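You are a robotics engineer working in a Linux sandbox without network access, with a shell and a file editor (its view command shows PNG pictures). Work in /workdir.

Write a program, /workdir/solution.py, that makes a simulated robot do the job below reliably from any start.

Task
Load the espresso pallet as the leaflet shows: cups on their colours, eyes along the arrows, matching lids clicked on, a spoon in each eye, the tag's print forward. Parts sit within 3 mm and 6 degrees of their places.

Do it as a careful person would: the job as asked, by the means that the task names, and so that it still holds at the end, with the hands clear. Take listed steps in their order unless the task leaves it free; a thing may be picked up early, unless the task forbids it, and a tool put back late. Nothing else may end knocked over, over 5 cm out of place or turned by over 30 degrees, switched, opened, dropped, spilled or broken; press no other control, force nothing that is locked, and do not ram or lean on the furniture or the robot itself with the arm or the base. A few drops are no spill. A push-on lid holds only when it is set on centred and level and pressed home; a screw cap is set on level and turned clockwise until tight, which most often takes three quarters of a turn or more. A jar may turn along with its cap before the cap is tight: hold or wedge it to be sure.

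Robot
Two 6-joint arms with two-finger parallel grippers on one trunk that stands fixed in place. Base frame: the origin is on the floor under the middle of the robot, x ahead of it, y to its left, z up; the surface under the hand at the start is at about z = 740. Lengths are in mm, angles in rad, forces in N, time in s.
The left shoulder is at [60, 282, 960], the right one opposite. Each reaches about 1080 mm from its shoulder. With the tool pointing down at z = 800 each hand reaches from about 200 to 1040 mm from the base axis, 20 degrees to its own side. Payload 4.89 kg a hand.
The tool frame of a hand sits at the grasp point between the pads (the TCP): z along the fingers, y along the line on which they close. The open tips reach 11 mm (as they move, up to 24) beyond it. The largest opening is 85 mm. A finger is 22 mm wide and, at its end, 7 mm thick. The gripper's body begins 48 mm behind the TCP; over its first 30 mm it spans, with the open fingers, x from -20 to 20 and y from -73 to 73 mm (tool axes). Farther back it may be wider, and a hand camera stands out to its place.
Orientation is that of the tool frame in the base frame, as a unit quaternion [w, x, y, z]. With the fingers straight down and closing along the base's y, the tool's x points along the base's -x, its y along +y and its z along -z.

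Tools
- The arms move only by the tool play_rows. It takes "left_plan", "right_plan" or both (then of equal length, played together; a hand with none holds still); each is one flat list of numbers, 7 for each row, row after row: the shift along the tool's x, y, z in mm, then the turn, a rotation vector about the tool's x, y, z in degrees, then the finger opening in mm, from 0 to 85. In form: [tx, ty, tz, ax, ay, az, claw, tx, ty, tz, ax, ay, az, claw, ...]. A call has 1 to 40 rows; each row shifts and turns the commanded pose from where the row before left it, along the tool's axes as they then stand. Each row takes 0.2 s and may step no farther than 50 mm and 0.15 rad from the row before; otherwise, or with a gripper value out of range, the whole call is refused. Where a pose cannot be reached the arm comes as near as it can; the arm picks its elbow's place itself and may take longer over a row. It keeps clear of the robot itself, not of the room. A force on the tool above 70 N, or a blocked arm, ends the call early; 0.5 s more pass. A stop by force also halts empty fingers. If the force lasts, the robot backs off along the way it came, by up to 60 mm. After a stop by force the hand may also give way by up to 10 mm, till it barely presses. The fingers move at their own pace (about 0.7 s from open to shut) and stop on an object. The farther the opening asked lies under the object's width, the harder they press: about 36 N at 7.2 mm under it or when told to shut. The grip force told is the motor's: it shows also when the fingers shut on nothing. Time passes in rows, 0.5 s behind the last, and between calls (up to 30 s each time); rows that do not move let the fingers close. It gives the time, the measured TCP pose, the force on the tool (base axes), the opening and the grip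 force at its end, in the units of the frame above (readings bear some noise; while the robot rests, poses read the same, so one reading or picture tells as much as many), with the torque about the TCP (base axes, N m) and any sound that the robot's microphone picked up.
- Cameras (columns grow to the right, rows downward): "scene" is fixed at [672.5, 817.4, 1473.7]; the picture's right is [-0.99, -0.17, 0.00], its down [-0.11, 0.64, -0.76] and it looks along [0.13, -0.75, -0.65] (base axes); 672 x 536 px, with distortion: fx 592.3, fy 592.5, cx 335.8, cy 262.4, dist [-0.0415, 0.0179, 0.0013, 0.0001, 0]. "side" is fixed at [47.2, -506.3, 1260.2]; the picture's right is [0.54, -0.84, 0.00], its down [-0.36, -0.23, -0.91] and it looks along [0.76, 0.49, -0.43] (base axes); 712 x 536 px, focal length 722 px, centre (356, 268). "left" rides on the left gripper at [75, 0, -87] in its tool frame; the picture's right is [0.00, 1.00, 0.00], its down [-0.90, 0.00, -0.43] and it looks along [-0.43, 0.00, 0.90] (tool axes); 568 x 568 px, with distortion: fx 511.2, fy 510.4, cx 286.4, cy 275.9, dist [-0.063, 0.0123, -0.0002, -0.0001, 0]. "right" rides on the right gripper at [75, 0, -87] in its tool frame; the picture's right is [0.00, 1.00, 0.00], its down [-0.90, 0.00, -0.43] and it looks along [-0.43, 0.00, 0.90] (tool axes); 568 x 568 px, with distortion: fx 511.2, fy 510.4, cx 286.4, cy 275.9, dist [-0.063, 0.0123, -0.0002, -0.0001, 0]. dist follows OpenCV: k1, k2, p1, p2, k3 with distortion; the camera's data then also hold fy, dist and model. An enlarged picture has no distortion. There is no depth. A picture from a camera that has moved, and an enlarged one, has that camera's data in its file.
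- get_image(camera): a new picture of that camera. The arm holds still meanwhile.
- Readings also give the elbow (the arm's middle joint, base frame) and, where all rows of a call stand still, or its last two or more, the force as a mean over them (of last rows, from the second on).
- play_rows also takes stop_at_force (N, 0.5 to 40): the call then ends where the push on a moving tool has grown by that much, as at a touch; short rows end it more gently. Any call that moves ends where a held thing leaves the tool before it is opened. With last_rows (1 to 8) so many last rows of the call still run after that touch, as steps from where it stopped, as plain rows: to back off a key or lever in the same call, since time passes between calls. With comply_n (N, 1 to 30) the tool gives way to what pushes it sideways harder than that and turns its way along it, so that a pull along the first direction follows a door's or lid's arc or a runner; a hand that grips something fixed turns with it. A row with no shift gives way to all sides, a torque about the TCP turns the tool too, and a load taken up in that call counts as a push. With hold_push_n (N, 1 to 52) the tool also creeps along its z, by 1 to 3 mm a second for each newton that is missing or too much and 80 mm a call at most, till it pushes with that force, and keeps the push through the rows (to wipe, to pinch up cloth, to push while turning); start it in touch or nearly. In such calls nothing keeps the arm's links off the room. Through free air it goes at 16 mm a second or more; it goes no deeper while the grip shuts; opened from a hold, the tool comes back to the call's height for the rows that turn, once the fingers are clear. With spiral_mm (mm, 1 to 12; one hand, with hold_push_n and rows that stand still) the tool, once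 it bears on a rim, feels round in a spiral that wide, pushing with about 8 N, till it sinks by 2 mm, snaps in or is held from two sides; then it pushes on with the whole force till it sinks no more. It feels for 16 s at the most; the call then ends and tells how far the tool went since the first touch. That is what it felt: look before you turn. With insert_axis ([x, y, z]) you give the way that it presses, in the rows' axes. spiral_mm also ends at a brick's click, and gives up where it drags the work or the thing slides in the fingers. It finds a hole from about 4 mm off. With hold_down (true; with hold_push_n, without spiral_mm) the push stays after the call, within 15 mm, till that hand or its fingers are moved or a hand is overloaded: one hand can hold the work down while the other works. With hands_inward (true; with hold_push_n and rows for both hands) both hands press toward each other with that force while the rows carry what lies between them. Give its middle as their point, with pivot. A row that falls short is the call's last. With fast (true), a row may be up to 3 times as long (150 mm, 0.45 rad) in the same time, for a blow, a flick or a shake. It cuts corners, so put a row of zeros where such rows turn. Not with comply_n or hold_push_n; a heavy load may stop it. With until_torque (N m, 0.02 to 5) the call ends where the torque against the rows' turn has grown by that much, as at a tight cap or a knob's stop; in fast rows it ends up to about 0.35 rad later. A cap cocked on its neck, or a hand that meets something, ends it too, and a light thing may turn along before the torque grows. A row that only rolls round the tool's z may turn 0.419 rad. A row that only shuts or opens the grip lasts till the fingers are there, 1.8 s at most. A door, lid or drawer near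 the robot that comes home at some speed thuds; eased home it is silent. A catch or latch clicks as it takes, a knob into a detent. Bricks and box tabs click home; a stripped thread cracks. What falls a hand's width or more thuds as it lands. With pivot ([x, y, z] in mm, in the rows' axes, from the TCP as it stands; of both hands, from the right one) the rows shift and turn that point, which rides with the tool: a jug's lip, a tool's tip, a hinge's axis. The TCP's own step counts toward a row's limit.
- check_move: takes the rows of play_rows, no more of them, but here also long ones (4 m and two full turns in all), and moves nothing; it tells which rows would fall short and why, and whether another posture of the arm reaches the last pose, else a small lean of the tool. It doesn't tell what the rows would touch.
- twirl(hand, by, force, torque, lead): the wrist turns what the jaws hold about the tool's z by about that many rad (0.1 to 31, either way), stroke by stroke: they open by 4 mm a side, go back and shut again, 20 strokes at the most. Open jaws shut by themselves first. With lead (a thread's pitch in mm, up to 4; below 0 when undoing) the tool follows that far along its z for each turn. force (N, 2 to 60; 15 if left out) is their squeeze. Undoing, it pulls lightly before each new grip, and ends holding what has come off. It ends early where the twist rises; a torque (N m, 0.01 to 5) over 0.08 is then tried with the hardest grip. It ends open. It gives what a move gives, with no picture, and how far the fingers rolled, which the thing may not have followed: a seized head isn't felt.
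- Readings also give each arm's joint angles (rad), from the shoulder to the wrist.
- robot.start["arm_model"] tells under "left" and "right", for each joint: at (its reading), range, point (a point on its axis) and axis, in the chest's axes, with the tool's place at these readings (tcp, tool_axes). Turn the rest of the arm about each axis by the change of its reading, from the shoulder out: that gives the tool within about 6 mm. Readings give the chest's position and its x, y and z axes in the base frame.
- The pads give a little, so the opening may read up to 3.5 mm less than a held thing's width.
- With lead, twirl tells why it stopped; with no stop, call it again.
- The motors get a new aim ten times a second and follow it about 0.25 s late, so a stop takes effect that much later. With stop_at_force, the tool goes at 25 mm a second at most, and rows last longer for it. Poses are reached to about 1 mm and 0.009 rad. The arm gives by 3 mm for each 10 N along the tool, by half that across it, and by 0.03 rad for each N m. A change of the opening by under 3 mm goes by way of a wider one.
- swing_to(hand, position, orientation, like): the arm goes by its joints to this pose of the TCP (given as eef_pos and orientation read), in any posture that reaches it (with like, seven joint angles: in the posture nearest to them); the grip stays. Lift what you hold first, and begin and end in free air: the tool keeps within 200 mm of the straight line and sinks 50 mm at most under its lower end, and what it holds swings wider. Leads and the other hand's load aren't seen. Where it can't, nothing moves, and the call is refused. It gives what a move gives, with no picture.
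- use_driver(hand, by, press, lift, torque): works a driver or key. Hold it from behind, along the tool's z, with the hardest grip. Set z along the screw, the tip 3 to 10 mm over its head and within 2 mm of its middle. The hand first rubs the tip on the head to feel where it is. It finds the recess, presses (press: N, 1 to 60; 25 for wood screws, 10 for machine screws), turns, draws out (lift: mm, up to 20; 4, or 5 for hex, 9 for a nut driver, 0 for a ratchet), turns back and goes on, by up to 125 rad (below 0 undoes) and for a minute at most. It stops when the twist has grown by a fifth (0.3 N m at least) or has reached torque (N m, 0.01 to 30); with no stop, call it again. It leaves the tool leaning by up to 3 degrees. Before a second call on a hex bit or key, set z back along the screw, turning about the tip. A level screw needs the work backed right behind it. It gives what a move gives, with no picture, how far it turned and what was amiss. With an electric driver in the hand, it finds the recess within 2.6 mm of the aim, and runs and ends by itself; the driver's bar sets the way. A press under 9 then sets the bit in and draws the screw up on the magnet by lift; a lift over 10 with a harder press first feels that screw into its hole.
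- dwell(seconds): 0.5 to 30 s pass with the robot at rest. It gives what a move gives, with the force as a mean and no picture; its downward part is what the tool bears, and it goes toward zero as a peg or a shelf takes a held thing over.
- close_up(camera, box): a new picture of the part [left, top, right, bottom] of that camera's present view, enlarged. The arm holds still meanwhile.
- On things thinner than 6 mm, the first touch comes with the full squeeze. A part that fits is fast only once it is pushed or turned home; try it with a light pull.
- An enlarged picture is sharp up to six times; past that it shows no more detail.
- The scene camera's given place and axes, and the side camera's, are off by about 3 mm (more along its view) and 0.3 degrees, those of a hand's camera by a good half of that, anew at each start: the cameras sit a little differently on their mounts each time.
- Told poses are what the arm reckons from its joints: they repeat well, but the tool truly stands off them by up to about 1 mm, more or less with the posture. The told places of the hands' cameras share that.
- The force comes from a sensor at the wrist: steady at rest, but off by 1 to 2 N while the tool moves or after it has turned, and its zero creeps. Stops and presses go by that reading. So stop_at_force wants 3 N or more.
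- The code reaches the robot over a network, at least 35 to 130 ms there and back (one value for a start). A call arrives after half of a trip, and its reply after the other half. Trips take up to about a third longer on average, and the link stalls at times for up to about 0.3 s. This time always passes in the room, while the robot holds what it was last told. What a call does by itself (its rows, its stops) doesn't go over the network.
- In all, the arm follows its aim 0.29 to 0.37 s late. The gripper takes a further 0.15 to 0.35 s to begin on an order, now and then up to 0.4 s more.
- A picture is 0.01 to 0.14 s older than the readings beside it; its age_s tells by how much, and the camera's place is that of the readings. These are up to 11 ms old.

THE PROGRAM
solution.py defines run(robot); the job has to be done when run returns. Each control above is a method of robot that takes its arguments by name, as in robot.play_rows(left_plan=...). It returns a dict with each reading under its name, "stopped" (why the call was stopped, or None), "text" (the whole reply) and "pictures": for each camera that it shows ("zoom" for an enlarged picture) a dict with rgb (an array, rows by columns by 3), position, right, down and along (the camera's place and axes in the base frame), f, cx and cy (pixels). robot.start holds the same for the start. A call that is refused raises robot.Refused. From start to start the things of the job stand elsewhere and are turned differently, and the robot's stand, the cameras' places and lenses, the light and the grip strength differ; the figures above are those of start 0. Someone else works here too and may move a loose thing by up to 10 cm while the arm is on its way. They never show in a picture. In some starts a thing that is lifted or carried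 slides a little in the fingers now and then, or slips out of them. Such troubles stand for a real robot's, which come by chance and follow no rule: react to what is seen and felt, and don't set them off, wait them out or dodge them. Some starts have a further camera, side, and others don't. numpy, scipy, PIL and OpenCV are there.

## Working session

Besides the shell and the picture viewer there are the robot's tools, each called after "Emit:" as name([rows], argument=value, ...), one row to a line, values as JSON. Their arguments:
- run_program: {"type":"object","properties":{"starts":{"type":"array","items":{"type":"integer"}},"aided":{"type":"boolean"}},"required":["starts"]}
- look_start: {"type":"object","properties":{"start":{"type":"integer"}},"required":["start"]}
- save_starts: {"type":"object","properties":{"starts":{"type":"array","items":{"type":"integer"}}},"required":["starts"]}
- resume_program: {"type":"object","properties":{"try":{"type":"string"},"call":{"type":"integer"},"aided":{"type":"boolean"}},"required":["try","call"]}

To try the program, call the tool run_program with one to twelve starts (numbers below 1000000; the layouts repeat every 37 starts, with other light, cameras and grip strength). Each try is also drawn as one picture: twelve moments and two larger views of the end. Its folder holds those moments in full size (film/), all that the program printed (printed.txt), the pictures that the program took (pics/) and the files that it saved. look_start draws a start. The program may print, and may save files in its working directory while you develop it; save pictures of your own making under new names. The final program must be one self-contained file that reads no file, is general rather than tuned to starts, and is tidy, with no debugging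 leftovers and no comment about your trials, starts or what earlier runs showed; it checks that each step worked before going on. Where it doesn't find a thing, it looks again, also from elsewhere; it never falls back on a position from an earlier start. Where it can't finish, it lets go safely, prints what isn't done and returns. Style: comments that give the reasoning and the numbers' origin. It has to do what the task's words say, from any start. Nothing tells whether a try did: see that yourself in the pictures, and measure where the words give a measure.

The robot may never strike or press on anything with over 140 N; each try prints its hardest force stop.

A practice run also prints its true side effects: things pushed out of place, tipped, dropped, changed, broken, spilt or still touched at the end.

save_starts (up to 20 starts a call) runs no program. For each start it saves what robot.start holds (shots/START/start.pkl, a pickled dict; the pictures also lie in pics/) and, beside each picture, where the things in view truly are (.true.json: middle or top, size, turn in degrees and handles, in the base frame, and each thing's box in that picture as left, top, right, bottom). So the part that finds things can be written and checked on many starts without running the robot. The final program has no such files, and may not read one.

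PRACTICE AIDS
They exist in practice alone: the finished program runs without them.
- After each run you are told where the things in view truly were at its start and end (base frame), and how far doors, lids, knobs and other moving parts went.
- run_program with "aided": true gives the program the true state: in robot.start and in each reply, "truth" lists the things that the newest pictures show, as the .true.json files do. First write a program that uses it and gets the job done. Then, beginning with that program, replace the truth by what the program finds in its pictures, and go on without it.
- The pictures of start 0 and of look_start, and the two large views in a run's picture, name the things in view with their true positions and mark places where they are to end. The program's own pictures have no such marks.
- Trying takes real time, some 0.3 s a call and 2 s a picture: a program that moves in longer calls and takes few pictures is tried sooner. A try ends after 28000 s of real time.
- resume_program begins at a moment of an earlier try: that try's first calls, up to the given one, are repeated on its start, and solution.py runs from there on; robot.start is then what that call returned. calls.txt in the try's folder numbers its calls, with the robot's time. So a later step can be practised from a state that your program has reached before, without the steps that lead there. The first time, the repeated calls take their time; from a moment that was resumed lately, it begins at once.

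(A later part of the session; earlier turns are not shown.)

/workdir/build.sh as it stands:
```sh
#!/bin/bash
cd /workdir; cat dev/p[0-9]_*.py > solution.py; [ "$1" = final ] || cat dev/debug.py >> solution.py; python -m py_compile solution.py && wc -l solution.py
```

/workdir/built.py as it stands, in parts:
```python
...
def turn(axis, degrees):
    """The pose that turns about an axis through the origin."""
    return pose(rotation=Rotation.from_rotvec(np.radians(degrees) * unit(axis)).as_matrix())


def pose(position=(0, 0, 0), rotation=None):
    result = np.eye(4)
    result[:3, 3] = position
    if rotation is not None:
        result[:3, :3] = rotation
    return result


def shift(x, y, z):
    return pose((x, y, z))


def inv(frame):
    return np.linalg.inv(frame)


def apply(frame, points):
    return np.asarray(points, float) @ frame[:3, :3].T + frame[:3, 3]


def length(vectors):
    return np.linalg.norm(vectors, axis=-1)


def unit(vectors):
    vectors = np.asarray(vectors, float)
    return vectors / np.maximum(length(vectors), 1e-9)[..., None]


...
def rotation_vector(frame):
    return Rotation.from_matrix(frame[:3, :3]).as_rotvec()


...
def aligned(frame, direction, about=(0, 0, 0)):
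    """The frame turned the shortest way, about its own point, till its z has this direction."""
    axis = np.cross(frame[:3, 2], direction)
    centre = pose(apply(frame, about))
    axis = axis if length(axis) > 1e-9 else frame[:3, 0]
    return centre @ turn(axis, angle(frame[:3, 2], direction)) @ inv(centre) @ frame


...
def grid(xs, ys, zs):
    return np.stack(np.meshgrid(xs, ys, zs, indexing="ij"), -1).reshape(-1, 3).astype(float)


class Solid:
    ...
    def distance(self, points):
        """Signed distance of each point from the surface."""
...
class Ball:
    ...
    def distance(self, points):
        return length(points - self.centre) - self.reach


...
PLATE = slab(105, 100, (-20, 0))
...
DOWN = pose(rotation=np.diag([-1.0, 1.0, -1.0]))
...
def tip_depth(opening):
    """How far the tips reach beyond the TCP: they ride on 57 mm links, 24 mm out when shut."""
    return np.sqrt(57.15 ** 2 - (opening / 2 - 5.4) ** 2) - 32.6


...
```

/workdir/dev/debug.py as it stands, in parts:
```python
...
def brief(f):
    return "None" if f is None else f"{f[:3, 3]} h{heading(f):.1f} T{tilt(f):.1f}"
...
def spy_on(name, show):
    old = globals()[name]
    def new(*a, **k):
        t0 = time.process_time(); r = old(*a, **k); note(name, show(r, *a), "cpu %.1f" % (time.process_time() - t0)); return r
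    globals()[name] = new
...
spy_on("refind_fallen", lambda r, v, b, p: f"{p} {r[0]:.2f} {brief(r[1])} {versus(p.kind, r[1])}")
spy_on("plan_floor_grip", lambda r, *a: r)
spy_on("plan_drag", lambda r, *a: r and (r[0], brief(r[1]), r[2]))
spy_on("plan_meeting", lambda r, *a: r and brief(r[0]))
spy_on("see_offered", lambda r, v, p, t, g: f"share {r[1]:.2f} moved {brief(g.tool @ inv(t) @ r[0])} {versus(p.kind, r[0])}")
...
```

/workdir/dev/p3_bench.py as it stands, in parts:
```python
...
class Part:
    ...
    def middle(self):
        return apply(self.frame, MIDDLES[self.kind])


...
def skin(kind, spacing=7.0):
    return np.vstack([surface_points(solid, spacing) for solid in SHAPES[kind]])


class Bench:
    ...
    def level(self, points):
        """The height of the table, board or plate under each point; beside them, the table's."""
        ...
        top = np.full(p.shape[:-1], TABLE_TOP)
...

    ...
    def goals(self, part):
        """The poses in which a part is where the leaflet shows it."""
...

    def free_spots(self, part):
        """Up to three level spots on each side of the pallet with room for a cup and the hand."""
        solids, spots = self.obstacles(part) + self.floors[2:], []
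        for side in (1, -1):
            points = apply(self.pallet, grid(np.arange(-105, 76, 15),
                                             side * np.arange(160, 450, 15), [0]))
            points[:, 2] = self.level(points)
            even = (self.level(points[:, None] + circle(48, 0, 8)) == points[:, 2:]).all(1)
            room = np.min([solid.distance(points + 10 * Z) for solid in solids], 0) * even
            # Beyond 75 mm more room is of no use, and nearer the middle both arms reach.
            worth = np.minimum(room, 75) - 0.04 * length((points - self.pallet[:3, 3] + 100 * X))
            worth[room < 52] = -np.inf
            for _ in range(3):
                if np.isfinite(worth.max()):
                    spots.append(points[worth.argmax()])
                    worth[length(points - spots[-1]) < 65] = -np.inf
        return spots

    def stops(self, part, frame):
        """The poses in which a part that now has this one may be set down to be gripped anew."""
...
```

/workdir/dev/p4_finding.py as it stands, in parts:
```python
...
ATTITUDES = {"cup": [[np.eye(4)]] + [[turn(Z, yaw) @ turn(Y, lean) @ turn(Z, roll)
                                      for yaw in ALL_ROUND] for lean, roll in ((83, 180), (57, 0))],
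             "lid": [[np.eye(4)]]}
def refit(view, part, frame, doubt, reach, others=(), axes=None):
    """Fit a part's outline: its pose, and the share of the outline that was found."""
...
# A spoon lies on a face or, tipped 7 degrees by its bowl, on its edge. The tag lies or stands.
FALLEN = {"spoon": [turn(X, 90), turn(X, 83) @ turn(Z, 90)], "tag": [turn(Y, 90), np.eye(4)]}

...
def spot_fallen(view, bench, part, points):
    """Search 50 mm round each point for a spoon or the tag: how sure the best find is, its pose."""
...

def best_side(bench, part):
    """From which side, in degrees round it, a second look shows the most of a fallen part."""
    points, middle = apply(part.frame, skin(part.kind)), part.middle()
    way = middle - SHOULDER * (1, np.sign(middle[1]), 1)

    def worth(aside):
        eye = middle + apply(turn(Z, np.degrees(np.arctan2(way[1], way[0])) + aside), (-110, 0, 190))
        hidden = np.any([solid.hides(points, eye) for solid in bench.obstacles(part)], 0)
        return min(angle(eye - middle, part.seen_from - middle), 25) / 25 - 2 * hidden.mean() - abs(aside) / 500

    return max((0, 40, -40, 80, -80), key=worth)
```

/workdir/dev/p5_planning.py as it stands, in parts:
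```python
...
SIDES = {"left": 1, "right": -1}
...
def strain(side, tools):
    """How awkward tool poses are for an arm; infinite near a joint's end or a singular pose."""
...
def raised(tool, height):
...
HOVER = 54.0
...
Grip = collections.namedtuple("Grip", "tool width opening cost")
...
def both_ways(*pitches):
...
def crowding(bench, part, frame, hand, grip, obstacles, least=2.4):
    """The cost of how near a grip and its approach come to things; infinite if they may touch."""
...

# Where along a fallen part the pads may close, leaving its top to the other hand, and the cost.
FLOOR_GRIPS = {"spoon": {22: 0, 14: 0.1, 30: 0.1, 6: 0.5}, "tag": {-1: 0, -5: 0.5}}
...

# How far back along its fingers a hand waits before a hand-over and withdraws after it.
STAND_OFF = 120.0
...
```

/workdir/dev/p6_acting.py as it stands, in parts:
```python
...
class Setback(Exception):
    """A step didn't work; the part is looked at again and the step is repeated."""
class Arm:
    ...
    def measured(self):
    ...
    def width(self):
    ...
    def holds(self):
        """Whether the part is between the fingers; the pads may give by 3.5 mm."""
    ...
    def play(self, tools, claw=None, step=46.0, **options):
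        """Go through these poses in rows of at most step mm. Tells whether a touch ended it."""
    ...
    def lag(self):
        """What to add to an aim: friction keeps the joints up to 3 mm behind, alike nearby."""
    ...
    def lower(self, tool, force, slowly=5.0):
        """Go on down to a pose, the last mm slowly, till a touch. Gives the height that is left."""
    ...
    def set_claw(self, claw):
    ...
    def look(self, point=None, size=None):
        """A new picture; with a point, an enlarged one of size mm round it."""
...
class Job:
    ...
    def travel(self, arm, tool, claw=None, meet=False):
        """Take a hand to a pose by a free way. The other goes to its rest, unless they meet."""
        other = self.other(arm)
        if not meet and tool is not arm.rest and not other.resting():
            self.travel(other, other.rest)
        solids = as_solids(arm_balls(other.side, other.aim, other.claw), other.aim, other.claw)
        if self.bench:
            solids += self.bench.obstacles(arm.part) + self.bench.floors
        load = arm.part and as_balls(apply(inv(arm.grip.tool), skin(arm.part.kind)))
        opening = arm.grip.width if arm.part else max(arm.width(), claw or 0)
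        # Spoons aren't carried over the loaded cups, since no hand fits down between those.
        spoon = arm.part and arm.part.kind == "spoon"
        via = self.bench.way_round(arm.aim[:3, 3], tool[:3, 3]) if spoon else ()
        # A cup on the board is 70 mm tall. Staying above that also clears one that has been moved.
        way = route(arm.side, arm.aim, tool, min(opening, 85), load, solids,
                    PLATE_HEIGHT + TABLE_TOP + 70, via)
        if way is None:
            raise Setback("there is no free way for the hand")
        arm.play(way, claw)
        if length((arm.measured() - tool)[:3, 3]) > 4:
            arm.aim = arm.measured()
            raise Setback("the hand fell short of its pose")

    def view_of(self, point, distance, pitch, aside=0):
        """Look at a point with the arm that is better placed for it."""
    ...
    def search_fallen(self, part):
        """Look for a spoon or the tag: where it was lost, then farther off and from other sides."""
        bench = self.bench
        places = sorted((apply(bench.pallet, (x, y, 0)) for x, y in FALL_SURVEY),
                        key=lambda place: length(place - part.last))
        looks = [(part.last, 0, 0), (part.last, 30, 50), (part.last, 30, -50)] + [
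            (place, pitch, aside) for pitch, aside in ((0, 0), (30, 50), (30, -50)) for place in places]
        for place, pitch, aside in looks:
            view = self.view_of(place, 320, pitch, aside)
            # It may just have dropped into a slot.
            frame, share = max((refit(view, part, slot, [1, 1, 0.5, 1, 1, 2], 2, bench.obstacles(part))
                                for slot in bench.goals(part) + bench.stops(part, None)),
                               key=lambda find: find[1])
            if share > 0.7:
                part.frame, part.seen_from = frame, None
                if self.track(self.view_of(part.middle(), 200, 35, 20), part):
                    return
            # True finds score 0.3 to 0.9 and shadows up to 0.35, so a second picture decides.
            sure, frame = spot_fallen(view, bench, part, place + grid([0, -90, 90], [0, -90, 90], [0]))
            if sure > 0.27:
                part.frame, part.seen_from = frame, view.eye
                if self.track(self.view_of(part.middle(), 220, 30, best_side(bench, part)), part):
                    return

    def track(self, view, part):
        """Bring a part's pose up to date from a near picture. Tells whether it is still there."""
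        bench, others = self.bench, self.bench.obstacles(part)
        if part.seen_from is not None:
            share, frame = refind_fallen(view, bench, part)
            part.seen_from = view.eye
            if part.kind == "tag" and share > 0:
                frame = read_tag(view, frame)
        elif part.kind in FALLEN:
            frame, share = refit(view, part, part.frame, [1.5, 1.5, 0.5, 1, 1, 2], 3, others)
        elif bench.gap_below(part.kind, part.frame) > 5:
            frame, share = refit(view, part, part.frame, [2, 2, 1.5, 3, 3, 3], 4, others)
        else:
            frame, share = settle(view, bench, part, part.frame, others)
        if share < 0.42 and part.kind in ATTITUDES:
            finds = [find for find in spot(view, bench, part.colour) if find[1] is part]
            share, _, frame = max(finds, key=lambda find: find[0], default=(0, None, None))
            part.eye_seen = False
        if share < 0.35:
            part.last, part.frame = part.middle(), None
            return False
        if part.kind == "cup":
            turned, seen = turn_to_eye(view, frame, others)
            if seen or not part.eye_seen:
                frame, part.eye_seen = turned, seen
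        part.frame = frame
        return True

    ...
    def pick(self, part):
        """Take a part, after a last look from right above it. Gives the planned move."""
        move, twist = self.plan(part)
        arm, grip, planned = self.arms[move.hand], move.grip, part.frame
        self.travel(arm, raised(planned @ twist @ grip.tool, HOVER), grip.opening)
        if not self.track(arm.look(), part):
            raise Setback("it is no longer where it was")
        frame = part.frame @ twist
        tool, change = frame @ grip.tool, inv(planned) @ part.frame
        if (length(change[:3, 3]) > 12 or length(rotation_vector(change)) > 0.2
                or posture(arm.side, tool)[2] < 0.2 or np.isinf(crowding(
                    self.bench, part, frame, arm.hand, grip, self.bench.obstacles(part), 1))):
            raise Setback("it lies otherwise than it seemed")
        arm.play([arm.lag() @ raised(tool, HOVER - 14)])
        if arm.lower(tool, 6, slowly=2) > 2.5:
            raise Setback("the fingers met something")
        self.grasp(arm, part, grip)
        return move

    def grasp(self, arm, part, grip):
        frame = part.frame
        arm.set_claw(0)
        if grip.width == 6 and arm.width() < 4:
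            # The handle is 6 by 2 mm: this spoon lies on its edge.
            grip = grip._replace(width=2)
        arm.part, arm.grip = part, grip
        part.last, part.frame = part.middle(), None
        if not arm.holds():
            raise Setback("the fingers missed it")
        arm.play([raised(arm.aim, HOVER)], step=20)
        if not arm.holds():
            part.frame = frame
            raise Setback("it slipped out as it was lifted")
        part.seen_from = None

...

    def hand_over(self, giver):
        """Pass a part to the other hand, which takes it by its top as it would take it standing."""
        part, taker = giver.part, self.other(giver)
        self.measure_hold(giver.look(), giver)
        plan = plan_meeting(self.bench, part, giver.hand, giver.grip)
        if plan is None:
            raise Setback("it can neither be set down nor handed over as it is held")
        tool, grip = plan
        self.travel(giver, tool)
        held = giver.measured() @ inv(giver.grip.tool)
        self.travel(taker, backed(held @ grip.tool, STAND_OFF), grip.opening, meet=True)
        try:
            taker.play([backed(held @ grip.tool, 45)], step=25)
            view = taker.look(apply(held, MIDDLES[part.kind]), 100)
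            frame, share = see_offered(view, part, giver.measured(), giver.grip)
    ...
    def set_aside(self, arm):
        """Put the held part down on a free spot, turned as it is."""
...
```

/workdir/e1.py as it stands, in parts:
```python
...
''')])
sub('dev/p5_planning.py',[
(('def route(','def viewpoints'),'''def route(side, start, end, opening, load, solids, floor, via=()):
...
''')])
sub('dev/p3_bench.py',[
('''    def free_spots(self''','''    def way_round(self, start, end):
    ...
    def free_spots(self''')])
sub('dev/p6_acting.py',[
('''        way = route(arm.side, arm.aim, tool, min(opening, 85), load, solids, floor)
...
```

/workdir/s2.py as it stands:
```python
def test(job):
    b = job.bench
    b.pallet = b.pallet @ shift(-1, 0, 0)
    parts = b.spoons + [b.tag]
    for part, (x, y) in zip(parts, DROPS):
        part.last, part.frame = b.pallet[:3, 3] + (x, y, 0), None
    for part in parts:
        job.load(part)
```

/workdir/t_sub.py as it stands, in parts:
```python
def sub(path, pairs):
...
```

```bash
cd /workdir && python - <<'E'
from t_sub import sub
sub('dev/p5_planning.py',[
(('''# Where along a fallen part the pads''','''# How far back along its fingers'''),'''# Grips on a fallen part: where the pads' middle goes, the line they close on, the width and the
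# cost. The cheap ones leave the part's top to the other hand; the rest only get it into the open.
FloorGrip = collections.namedtuple("FloorGrip", "point axis width cost")
FLOOR_GRIPS = {
    "spoon": [FloorGrip(z * Z, X, 6, cost) for z, cost in ((29, 0), (21, 0.5), (10, 1))]
    + [FloorGrip(57 * Z, X, 19, 4), FloorGrip(35 * Z, Z, 70, 5)],
    "tag": [FloorGrip(z * Z, Y, 50, cost) for z, cost in ((0, 0), (-5, 1), (18, 4), (38, 4.5))]
    + [FloorGrip(18 * Z + y * Y, Z, 36, 4.5) for y in (0, -25, 25)]}


def floor_grip(bench, part, where, yaw, pitch):
    """A grip from above on a fallen part, with the tips down on what it lies on."""
    point, line = apply(part.frame, where.point), part.frame[:3, :3] @ where.axis
    if part.kind == "spoon" and where.axis is X:
        line = np.cross(Z, part.frame[:3, 2])
    opening, tip = where.width + 11, tip_depth(where.width)
    tool = (pose(point) @ turn(Z, np.degrees(np.arctan2(-line[0], line[1])) + yaw)
            @ turn(Y, -pitch) @ DOWN @ shift(-7 * np.sign(pitch), 0, -tip))
    corners = apply(tool, grid([-11, 11], [-opening / 2 - 7, opening / 2 + 7], [tip]))
    rise = max((bench.level(corners) + 1 - corners[:, 2]).max(), -16)
    cost = where.cost + abs(pitch) / 8 + 0.5 * (yaw % 180 > 0)
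    # Two pictures give the part's height to about 5 mm. Tips any higher would close over it.
    if rise > 9 or abs(unit(line)[2]) > 0.5:
        cost = np.inf
    return Grip(inv(part.frame) @ raised(tool, rise), where.width, opening, cost)


def plan_floor_grip(bench, part):
    """The best hand for a floor grip with the grip's place, yaw and pitch; None if none has room."""
    best, obstacles = (np.inf, None), bench.obstacles(part)
    for where in FLOOR_GRIPS[part.kind]:
        # The closing pads turn a thin handle that lies askew between them.
        for yaw in (0, 180, 12, 192, -12, 168) if where.width < 10 else (0, 180):
            for pitch in both_ways(15, 30):
                grip = floor_grip(bench, part, where, yaw, pitch)
                tool = part.frame @ grip.tool
                for hand, side in SIDES.items():
                    cost = grip.cost + max(strain(side, tool), strain(side, raised(tool, HOVER)))
                    if cost < best[0]:
                        cost += crowding(bench, part, part.frame, hand, grip, obstacles)
                        best = min(best, (cost, (hand, where, yaw, pitch)), key=lambda pair: pair[0])
    return best[1]


def squared(tool, point, axis):
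    """A grip as the closing pads leave it: centred on a point and along an axis of the part."""
    turned = tool @ turn(X, -90)
    way = axis if axis @ tool[:3, 1] > 0 else -axis
    tool = aligned(turned, way, apply(inv(turned), point)) @ turn(X, 90)
    return tool @ shift(0, apply(inv(tool), point)[1], 0)


'''),
])
sub('dev/p3_bench.py',[
('''    def free_spots(self, part):''','''    def way_out(self, part):
        """The shortest shift that draws a part out from under the plate, which stands on feet."""
        points = apply(inv(self.pallet) @ part.frame, skin(part.kind))
        under = points[(PLATE.distance(points) < 3) & (points[:, 2] < -10)]
        steps = [way * (np.abs(way) @ PLATE.high + 5 - (under @ way).min())
                 for way in (X, -X, Y, -Y) if len(under)]
        return self.pallet[:3, :3] @ min(steps, key=length, default=np.zeros(3))

    def free_spots(self, part):'''),
])
sub('dev/p6_acting.py',[
(('''    def grasp(self, arm''','''    def hand_over'''),'''    def lift(self, arm, part, grip, step=(0, 0, 0)):
        """Check that the shut fingers hold the part, and that they still do once it is lifted."""
        frame, arm.part, arm.grip = part.frame, part, grip
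        part.last, part.frame = part.middle(), None
        if not arm.holds():
            raise Setback("the fingers missed it")
        arm.play([pose(step) @ raised(arm.aim, height) for height in (2, HOVER)[not any(step):]], step=20)
        if not arm.holds():
            part.frame = frame
            raise Setback("it slipped out as it was lifted")
        part.seen_from = None

    def pick_up(self, part):
        """Take up a fallen spoon or tag. It is only 2 to 3 mm thick, so the tips feel for the floor."""
        bench = self.bench
        choice = plan_floor_grip(bench, part)
        if choice is None:
            raise Setback("the fingers have no room where it lies")
        arm, where, grip = self.arms[choice[0]], choice[1], floor_grip(bench, part, *choice[1:])
        planned = part.frame @ grip.tool
        self.travel(arm, raised(planned, HOVER), grip.opening)
        if not self.track(arm.look(), part):
            raise Setback("it is no longer where it was")
        grip = floor_grip(bench, part, *choice[1:])
        tool = part.frame @ grip.tool
        change = inv(planned) @ tool
        if (length(change[:3, 3]) > 15 or length(rotation_vector(change)) > 0.25 or np.isinf(
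                grip.cost + crowding(bench, part, part.frame, arm.hand, grip, bench.obstacles(part), 1))):
            raise Setback("it lies otherwise than it seemed")
        arm.play([arm.lag() @ raised(tool, height) for height in (HOVER - 14, 18)], step=20)
        # The tips move forward as they close.
        closing = tip_depth(grip.width) - tip_depth(grip.opening)
        if arm.lower(raised(tool, -4 - closing), 3, slowly=7) > 8:
            raise Setback("the fingers met something")
        # Tips that hit so low an edge at full speed may ride up on it.
        arm.play([raised(arm.aim, closing - 1)], grip.width + 3)
        arm.set_claw(0)
        # A spoon that lies on its edge is less than half as wide.
        on_edge = part.kind == "spoon" and 0.8 < arm.width() < 0.5 * grip.width
        tool = squared(inv(part.frame) @ arm.measured(), where.point, Y if on_edge else where.axis)
        self.lift(arm, part, grip._replace(tool=tool, width=round(arm.width()) if on_edge else grip.width),
                  bench.way_out(part))

'''),
('''        self.grasp(arm, part, grip)
        return move''','''        arm.set_claw(0)
        self.lift(arm, part, grip)
        return move'''),
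('''            raise Setback("it can neither be set down nor handed over as it is held")''','''            return self.set_aside(giver)'''),
("[:3, 3]) > 4:\n            arm.aim","[:3, 3]) > 7:\n            arm.aim"),
(('''            # It may just have dropped into a slot.''','''    def track'''),'''            # True finds score 0.3 to 0.9 and shadows up to 0.35, so a second picture decides.
            sure, frame = spot_fallen(view, bench, part, place + grid([0, -90, 90], [0, -90, 90], [0]))
            finds = [(sure, frame, view.eye)]
            # It may also just have dropped into a slot.
            for slot in bench.goals(part) + bench.stops(part, None):
                frame, share = refit(view, part, slot, [1, 1, 0.5, 1, 1, 2], 2, bench.obstacles(part))
                finds.append((share - 0.42, frame, None))
            for sure, frame, eye in sorted(finds, key=lambda find: -find[0])[:2]:
                if sure > 0.27:
                    part.frame, part.seen_from = frame, eye
                    aside = best_side(bench, part, view.eye)
                    if self.track(self.view_of(part.middle(), 220, 30, aside), part):
                        return

'''),
('''        if share < 0.35:
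            part.last''','''        # In its slot a spoon or the tag is near dark edges, which half of any outline finds.
        if share < (0.35 if part.kind in ATTITUDES else 0.55 if part.seen_from is None else 0.26):
            part.last'''),
])
sub('dev/p4_finding.py',[
("def best_side(bench, part):","def best_side(bench, part, first_eye):"),
("part.seen_from - middle), 25)","first_eye - middle), 25)"),
("FALLEN = {\"spoon\": [turn(X, 90),","FALLEN = {\"spoon\": [turn(X, 88),"),
])
sub('dev/debug.py',[('''spy_on("plan_drag", lambda r, *a: r and (r[0], brief(r[1]), r[2]))\n''',''),
('spy_on("plan_floor_grip", lambda r, *a: r)','spy_on("plan_floor_grip", lambda r, *a: r and (r[0], *r[1], *r[2:]))')])
E
for k in spoon tag; do grep -hE "track ([a-z]+ )?$k True" runs/010_*/log.txt | grep -oE "share [0-9.]+" | cut -d' ' -f2 | sort -n | head -12 | tr '\n' ' '; echo; done
(echo "DROPS=[(-132,108),(-132,-64),(-22,-179),(-33,-83),(-95,0)]"; cat s2.py) > s2b.py; python mk.py 010_start45 212 s2b.py; tail -1 runs/015_start45/calls.txt;  tail -1 runs/014_start38/calls.txt
```

```text
0.46 0.61 0.66 0.68 0.73 0.76 0.78 0.80 0.82 0.82 0.85 0.85 
0.52 0.59 0.67 0.68 0.71 0.71 0.77 0.78 0.78 0.78 0.79 
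2208 solution.py
271 550.4 s get_image
213 427.6 s get_image
```

```bash
cd /workdir && ls && wc -l dev/*.py && cat build.sh mk.py s2b.py lg.sh
```

```text
__pycache__
build.sh
built.py
dev
e1.py
lg.sh
mk.py
o1.txt
o2.txt
pics
runs
s1.py
s2.py
s2a.py
s2b.py
s3.py
shots
solution.py
start0
t_a.py
t_b.py
t_ba.py
t_bc.py
t_bl.py
t_c.py
t_d.py
t_drop.py
t_e.py
t_env.py
t_f.py
t_fall.py
t_fall2.py
t_geo.py
t_h.py
t_hue.py
t_i.py
t_k.py
t_lib.py
t_list.py
t_list2.py
t_m1.py
t_mont.py
t_p.py
t_pk.py
t_slide.py
t_sub.py
t_v.py
t_w.py
v
    98 dev/base0.py
   107 dev/debug.py
   244 dev/p1_geometry.py
   373 dev/p2_vision.py
   139 dev/p3_bench.py
   365 dev/p4_finding.py
   388 dev/p5_planning.py
   592 dev/p6_acting.py
  2306 total
#!/bin/bash
cd /workdir; cat dev/p[0-9]_*.py > solution.py; [ "$1" = final ] || cat dev/debug.py >> solution.py; python -m py_compile solution.py && wc -l solution.py
# mk.py RUN CALL script : solution.py that resumes with the state of RUN at CALL and runs test(job)
import sys,pickle,glob,base64,json,os,subprocess
run,call,script=sys.argv[1],int(sys.argv[2]),sys.argv[3]
subprocess.run(['./build.sh'])
vs=pickle.load(open(f'runs/{run}/views.pkl','rb'))
mounts={v['hand']:v['mount'] for v in vs}
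if os.path.exists(f'runs/{run}/states.pkl'):
    b=[s for s in pickle.load(open(f'runs/{run}/states.pkl','rb')) if s['call']<=call][-1]
    mounts=b['mounts']
else: b=[v for v in vs if v['call']>=call and v['bench']][0]['bench']
lens={h:json.load(open(f'runs/{run}/pics/000_{h}.json')) for h in ('left','right')}
def plain(o):
    import numpy as np
    if isinstance(o,np.ndarray): return {'__a':o.tolist()}
    if isinstance(o,np.generic): return o.item()
    if isinstance(o,dict): return {k:plain(v) for k,v in o.items()}
    return o
blob=json.dumps(plain(dict(mounts=mounts,bench=b,lens=lens)))
open('solution.py','a').write(f'''
import json
SAVED = json.loads({blob!r}, object_hook=lambda d: np.array(d["__a"]) if "__a" in d else d)
def resumed(robot):
    robot.start = dict(robot.start, pictures={{h: dict(l, rgb=np.zeros((568, 568, 3), np.uint8)) for h, l in SAVED["lens"].items()}})
    job = Job(robot)
    for h, arm in job.arms.items():
        arm.mount = SAVED["mounts"][h]; arm.claw = min(arm.width(), 85)
    job.bench = b = Bench(SAVED["bench"]["pallet"]); b.leaflet = SAVED["bench"]["leaflet"]
    for p in b.parts: vars(p).update(SAVED["bench"]["parts"][str(p)])
    test(job)
_run = resumed
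'''+open(script).read())
DROPS=[(-132,108),(-132,-64),(-22,-179),(-33,-83),(-95,0)]
def test(job):
    b = job.bench
    b.pallet = b.pallet @ shift(-1, 0, 0)
    parts = b.spoons + [b.tag]
    for part, (x, y) in zip(parts, DROPS):
        part.last, part.frame = b.pallet[:3, 3] + (x, y, 0), None
    for part in parts:
        job.load(part)
#!/bin/bash
# lg.sh run from to
awk -F'[][ ]+' -v a=$2 -v b=$3 '$2>=a && $2<=b' runs/$1/log.txt | sed -E 's/stopped in row ([0-9]+) \([a-z]+ hand\): /STOP\1 /; s/the force on the tool changed.*/touch/; s/\{.stop_at_force.: ([0-9.]+)\}/f\1/; s/ +/ /g; s/\[ /[/g; s/claw /c/; s/ play//' | cut -c1-150
```

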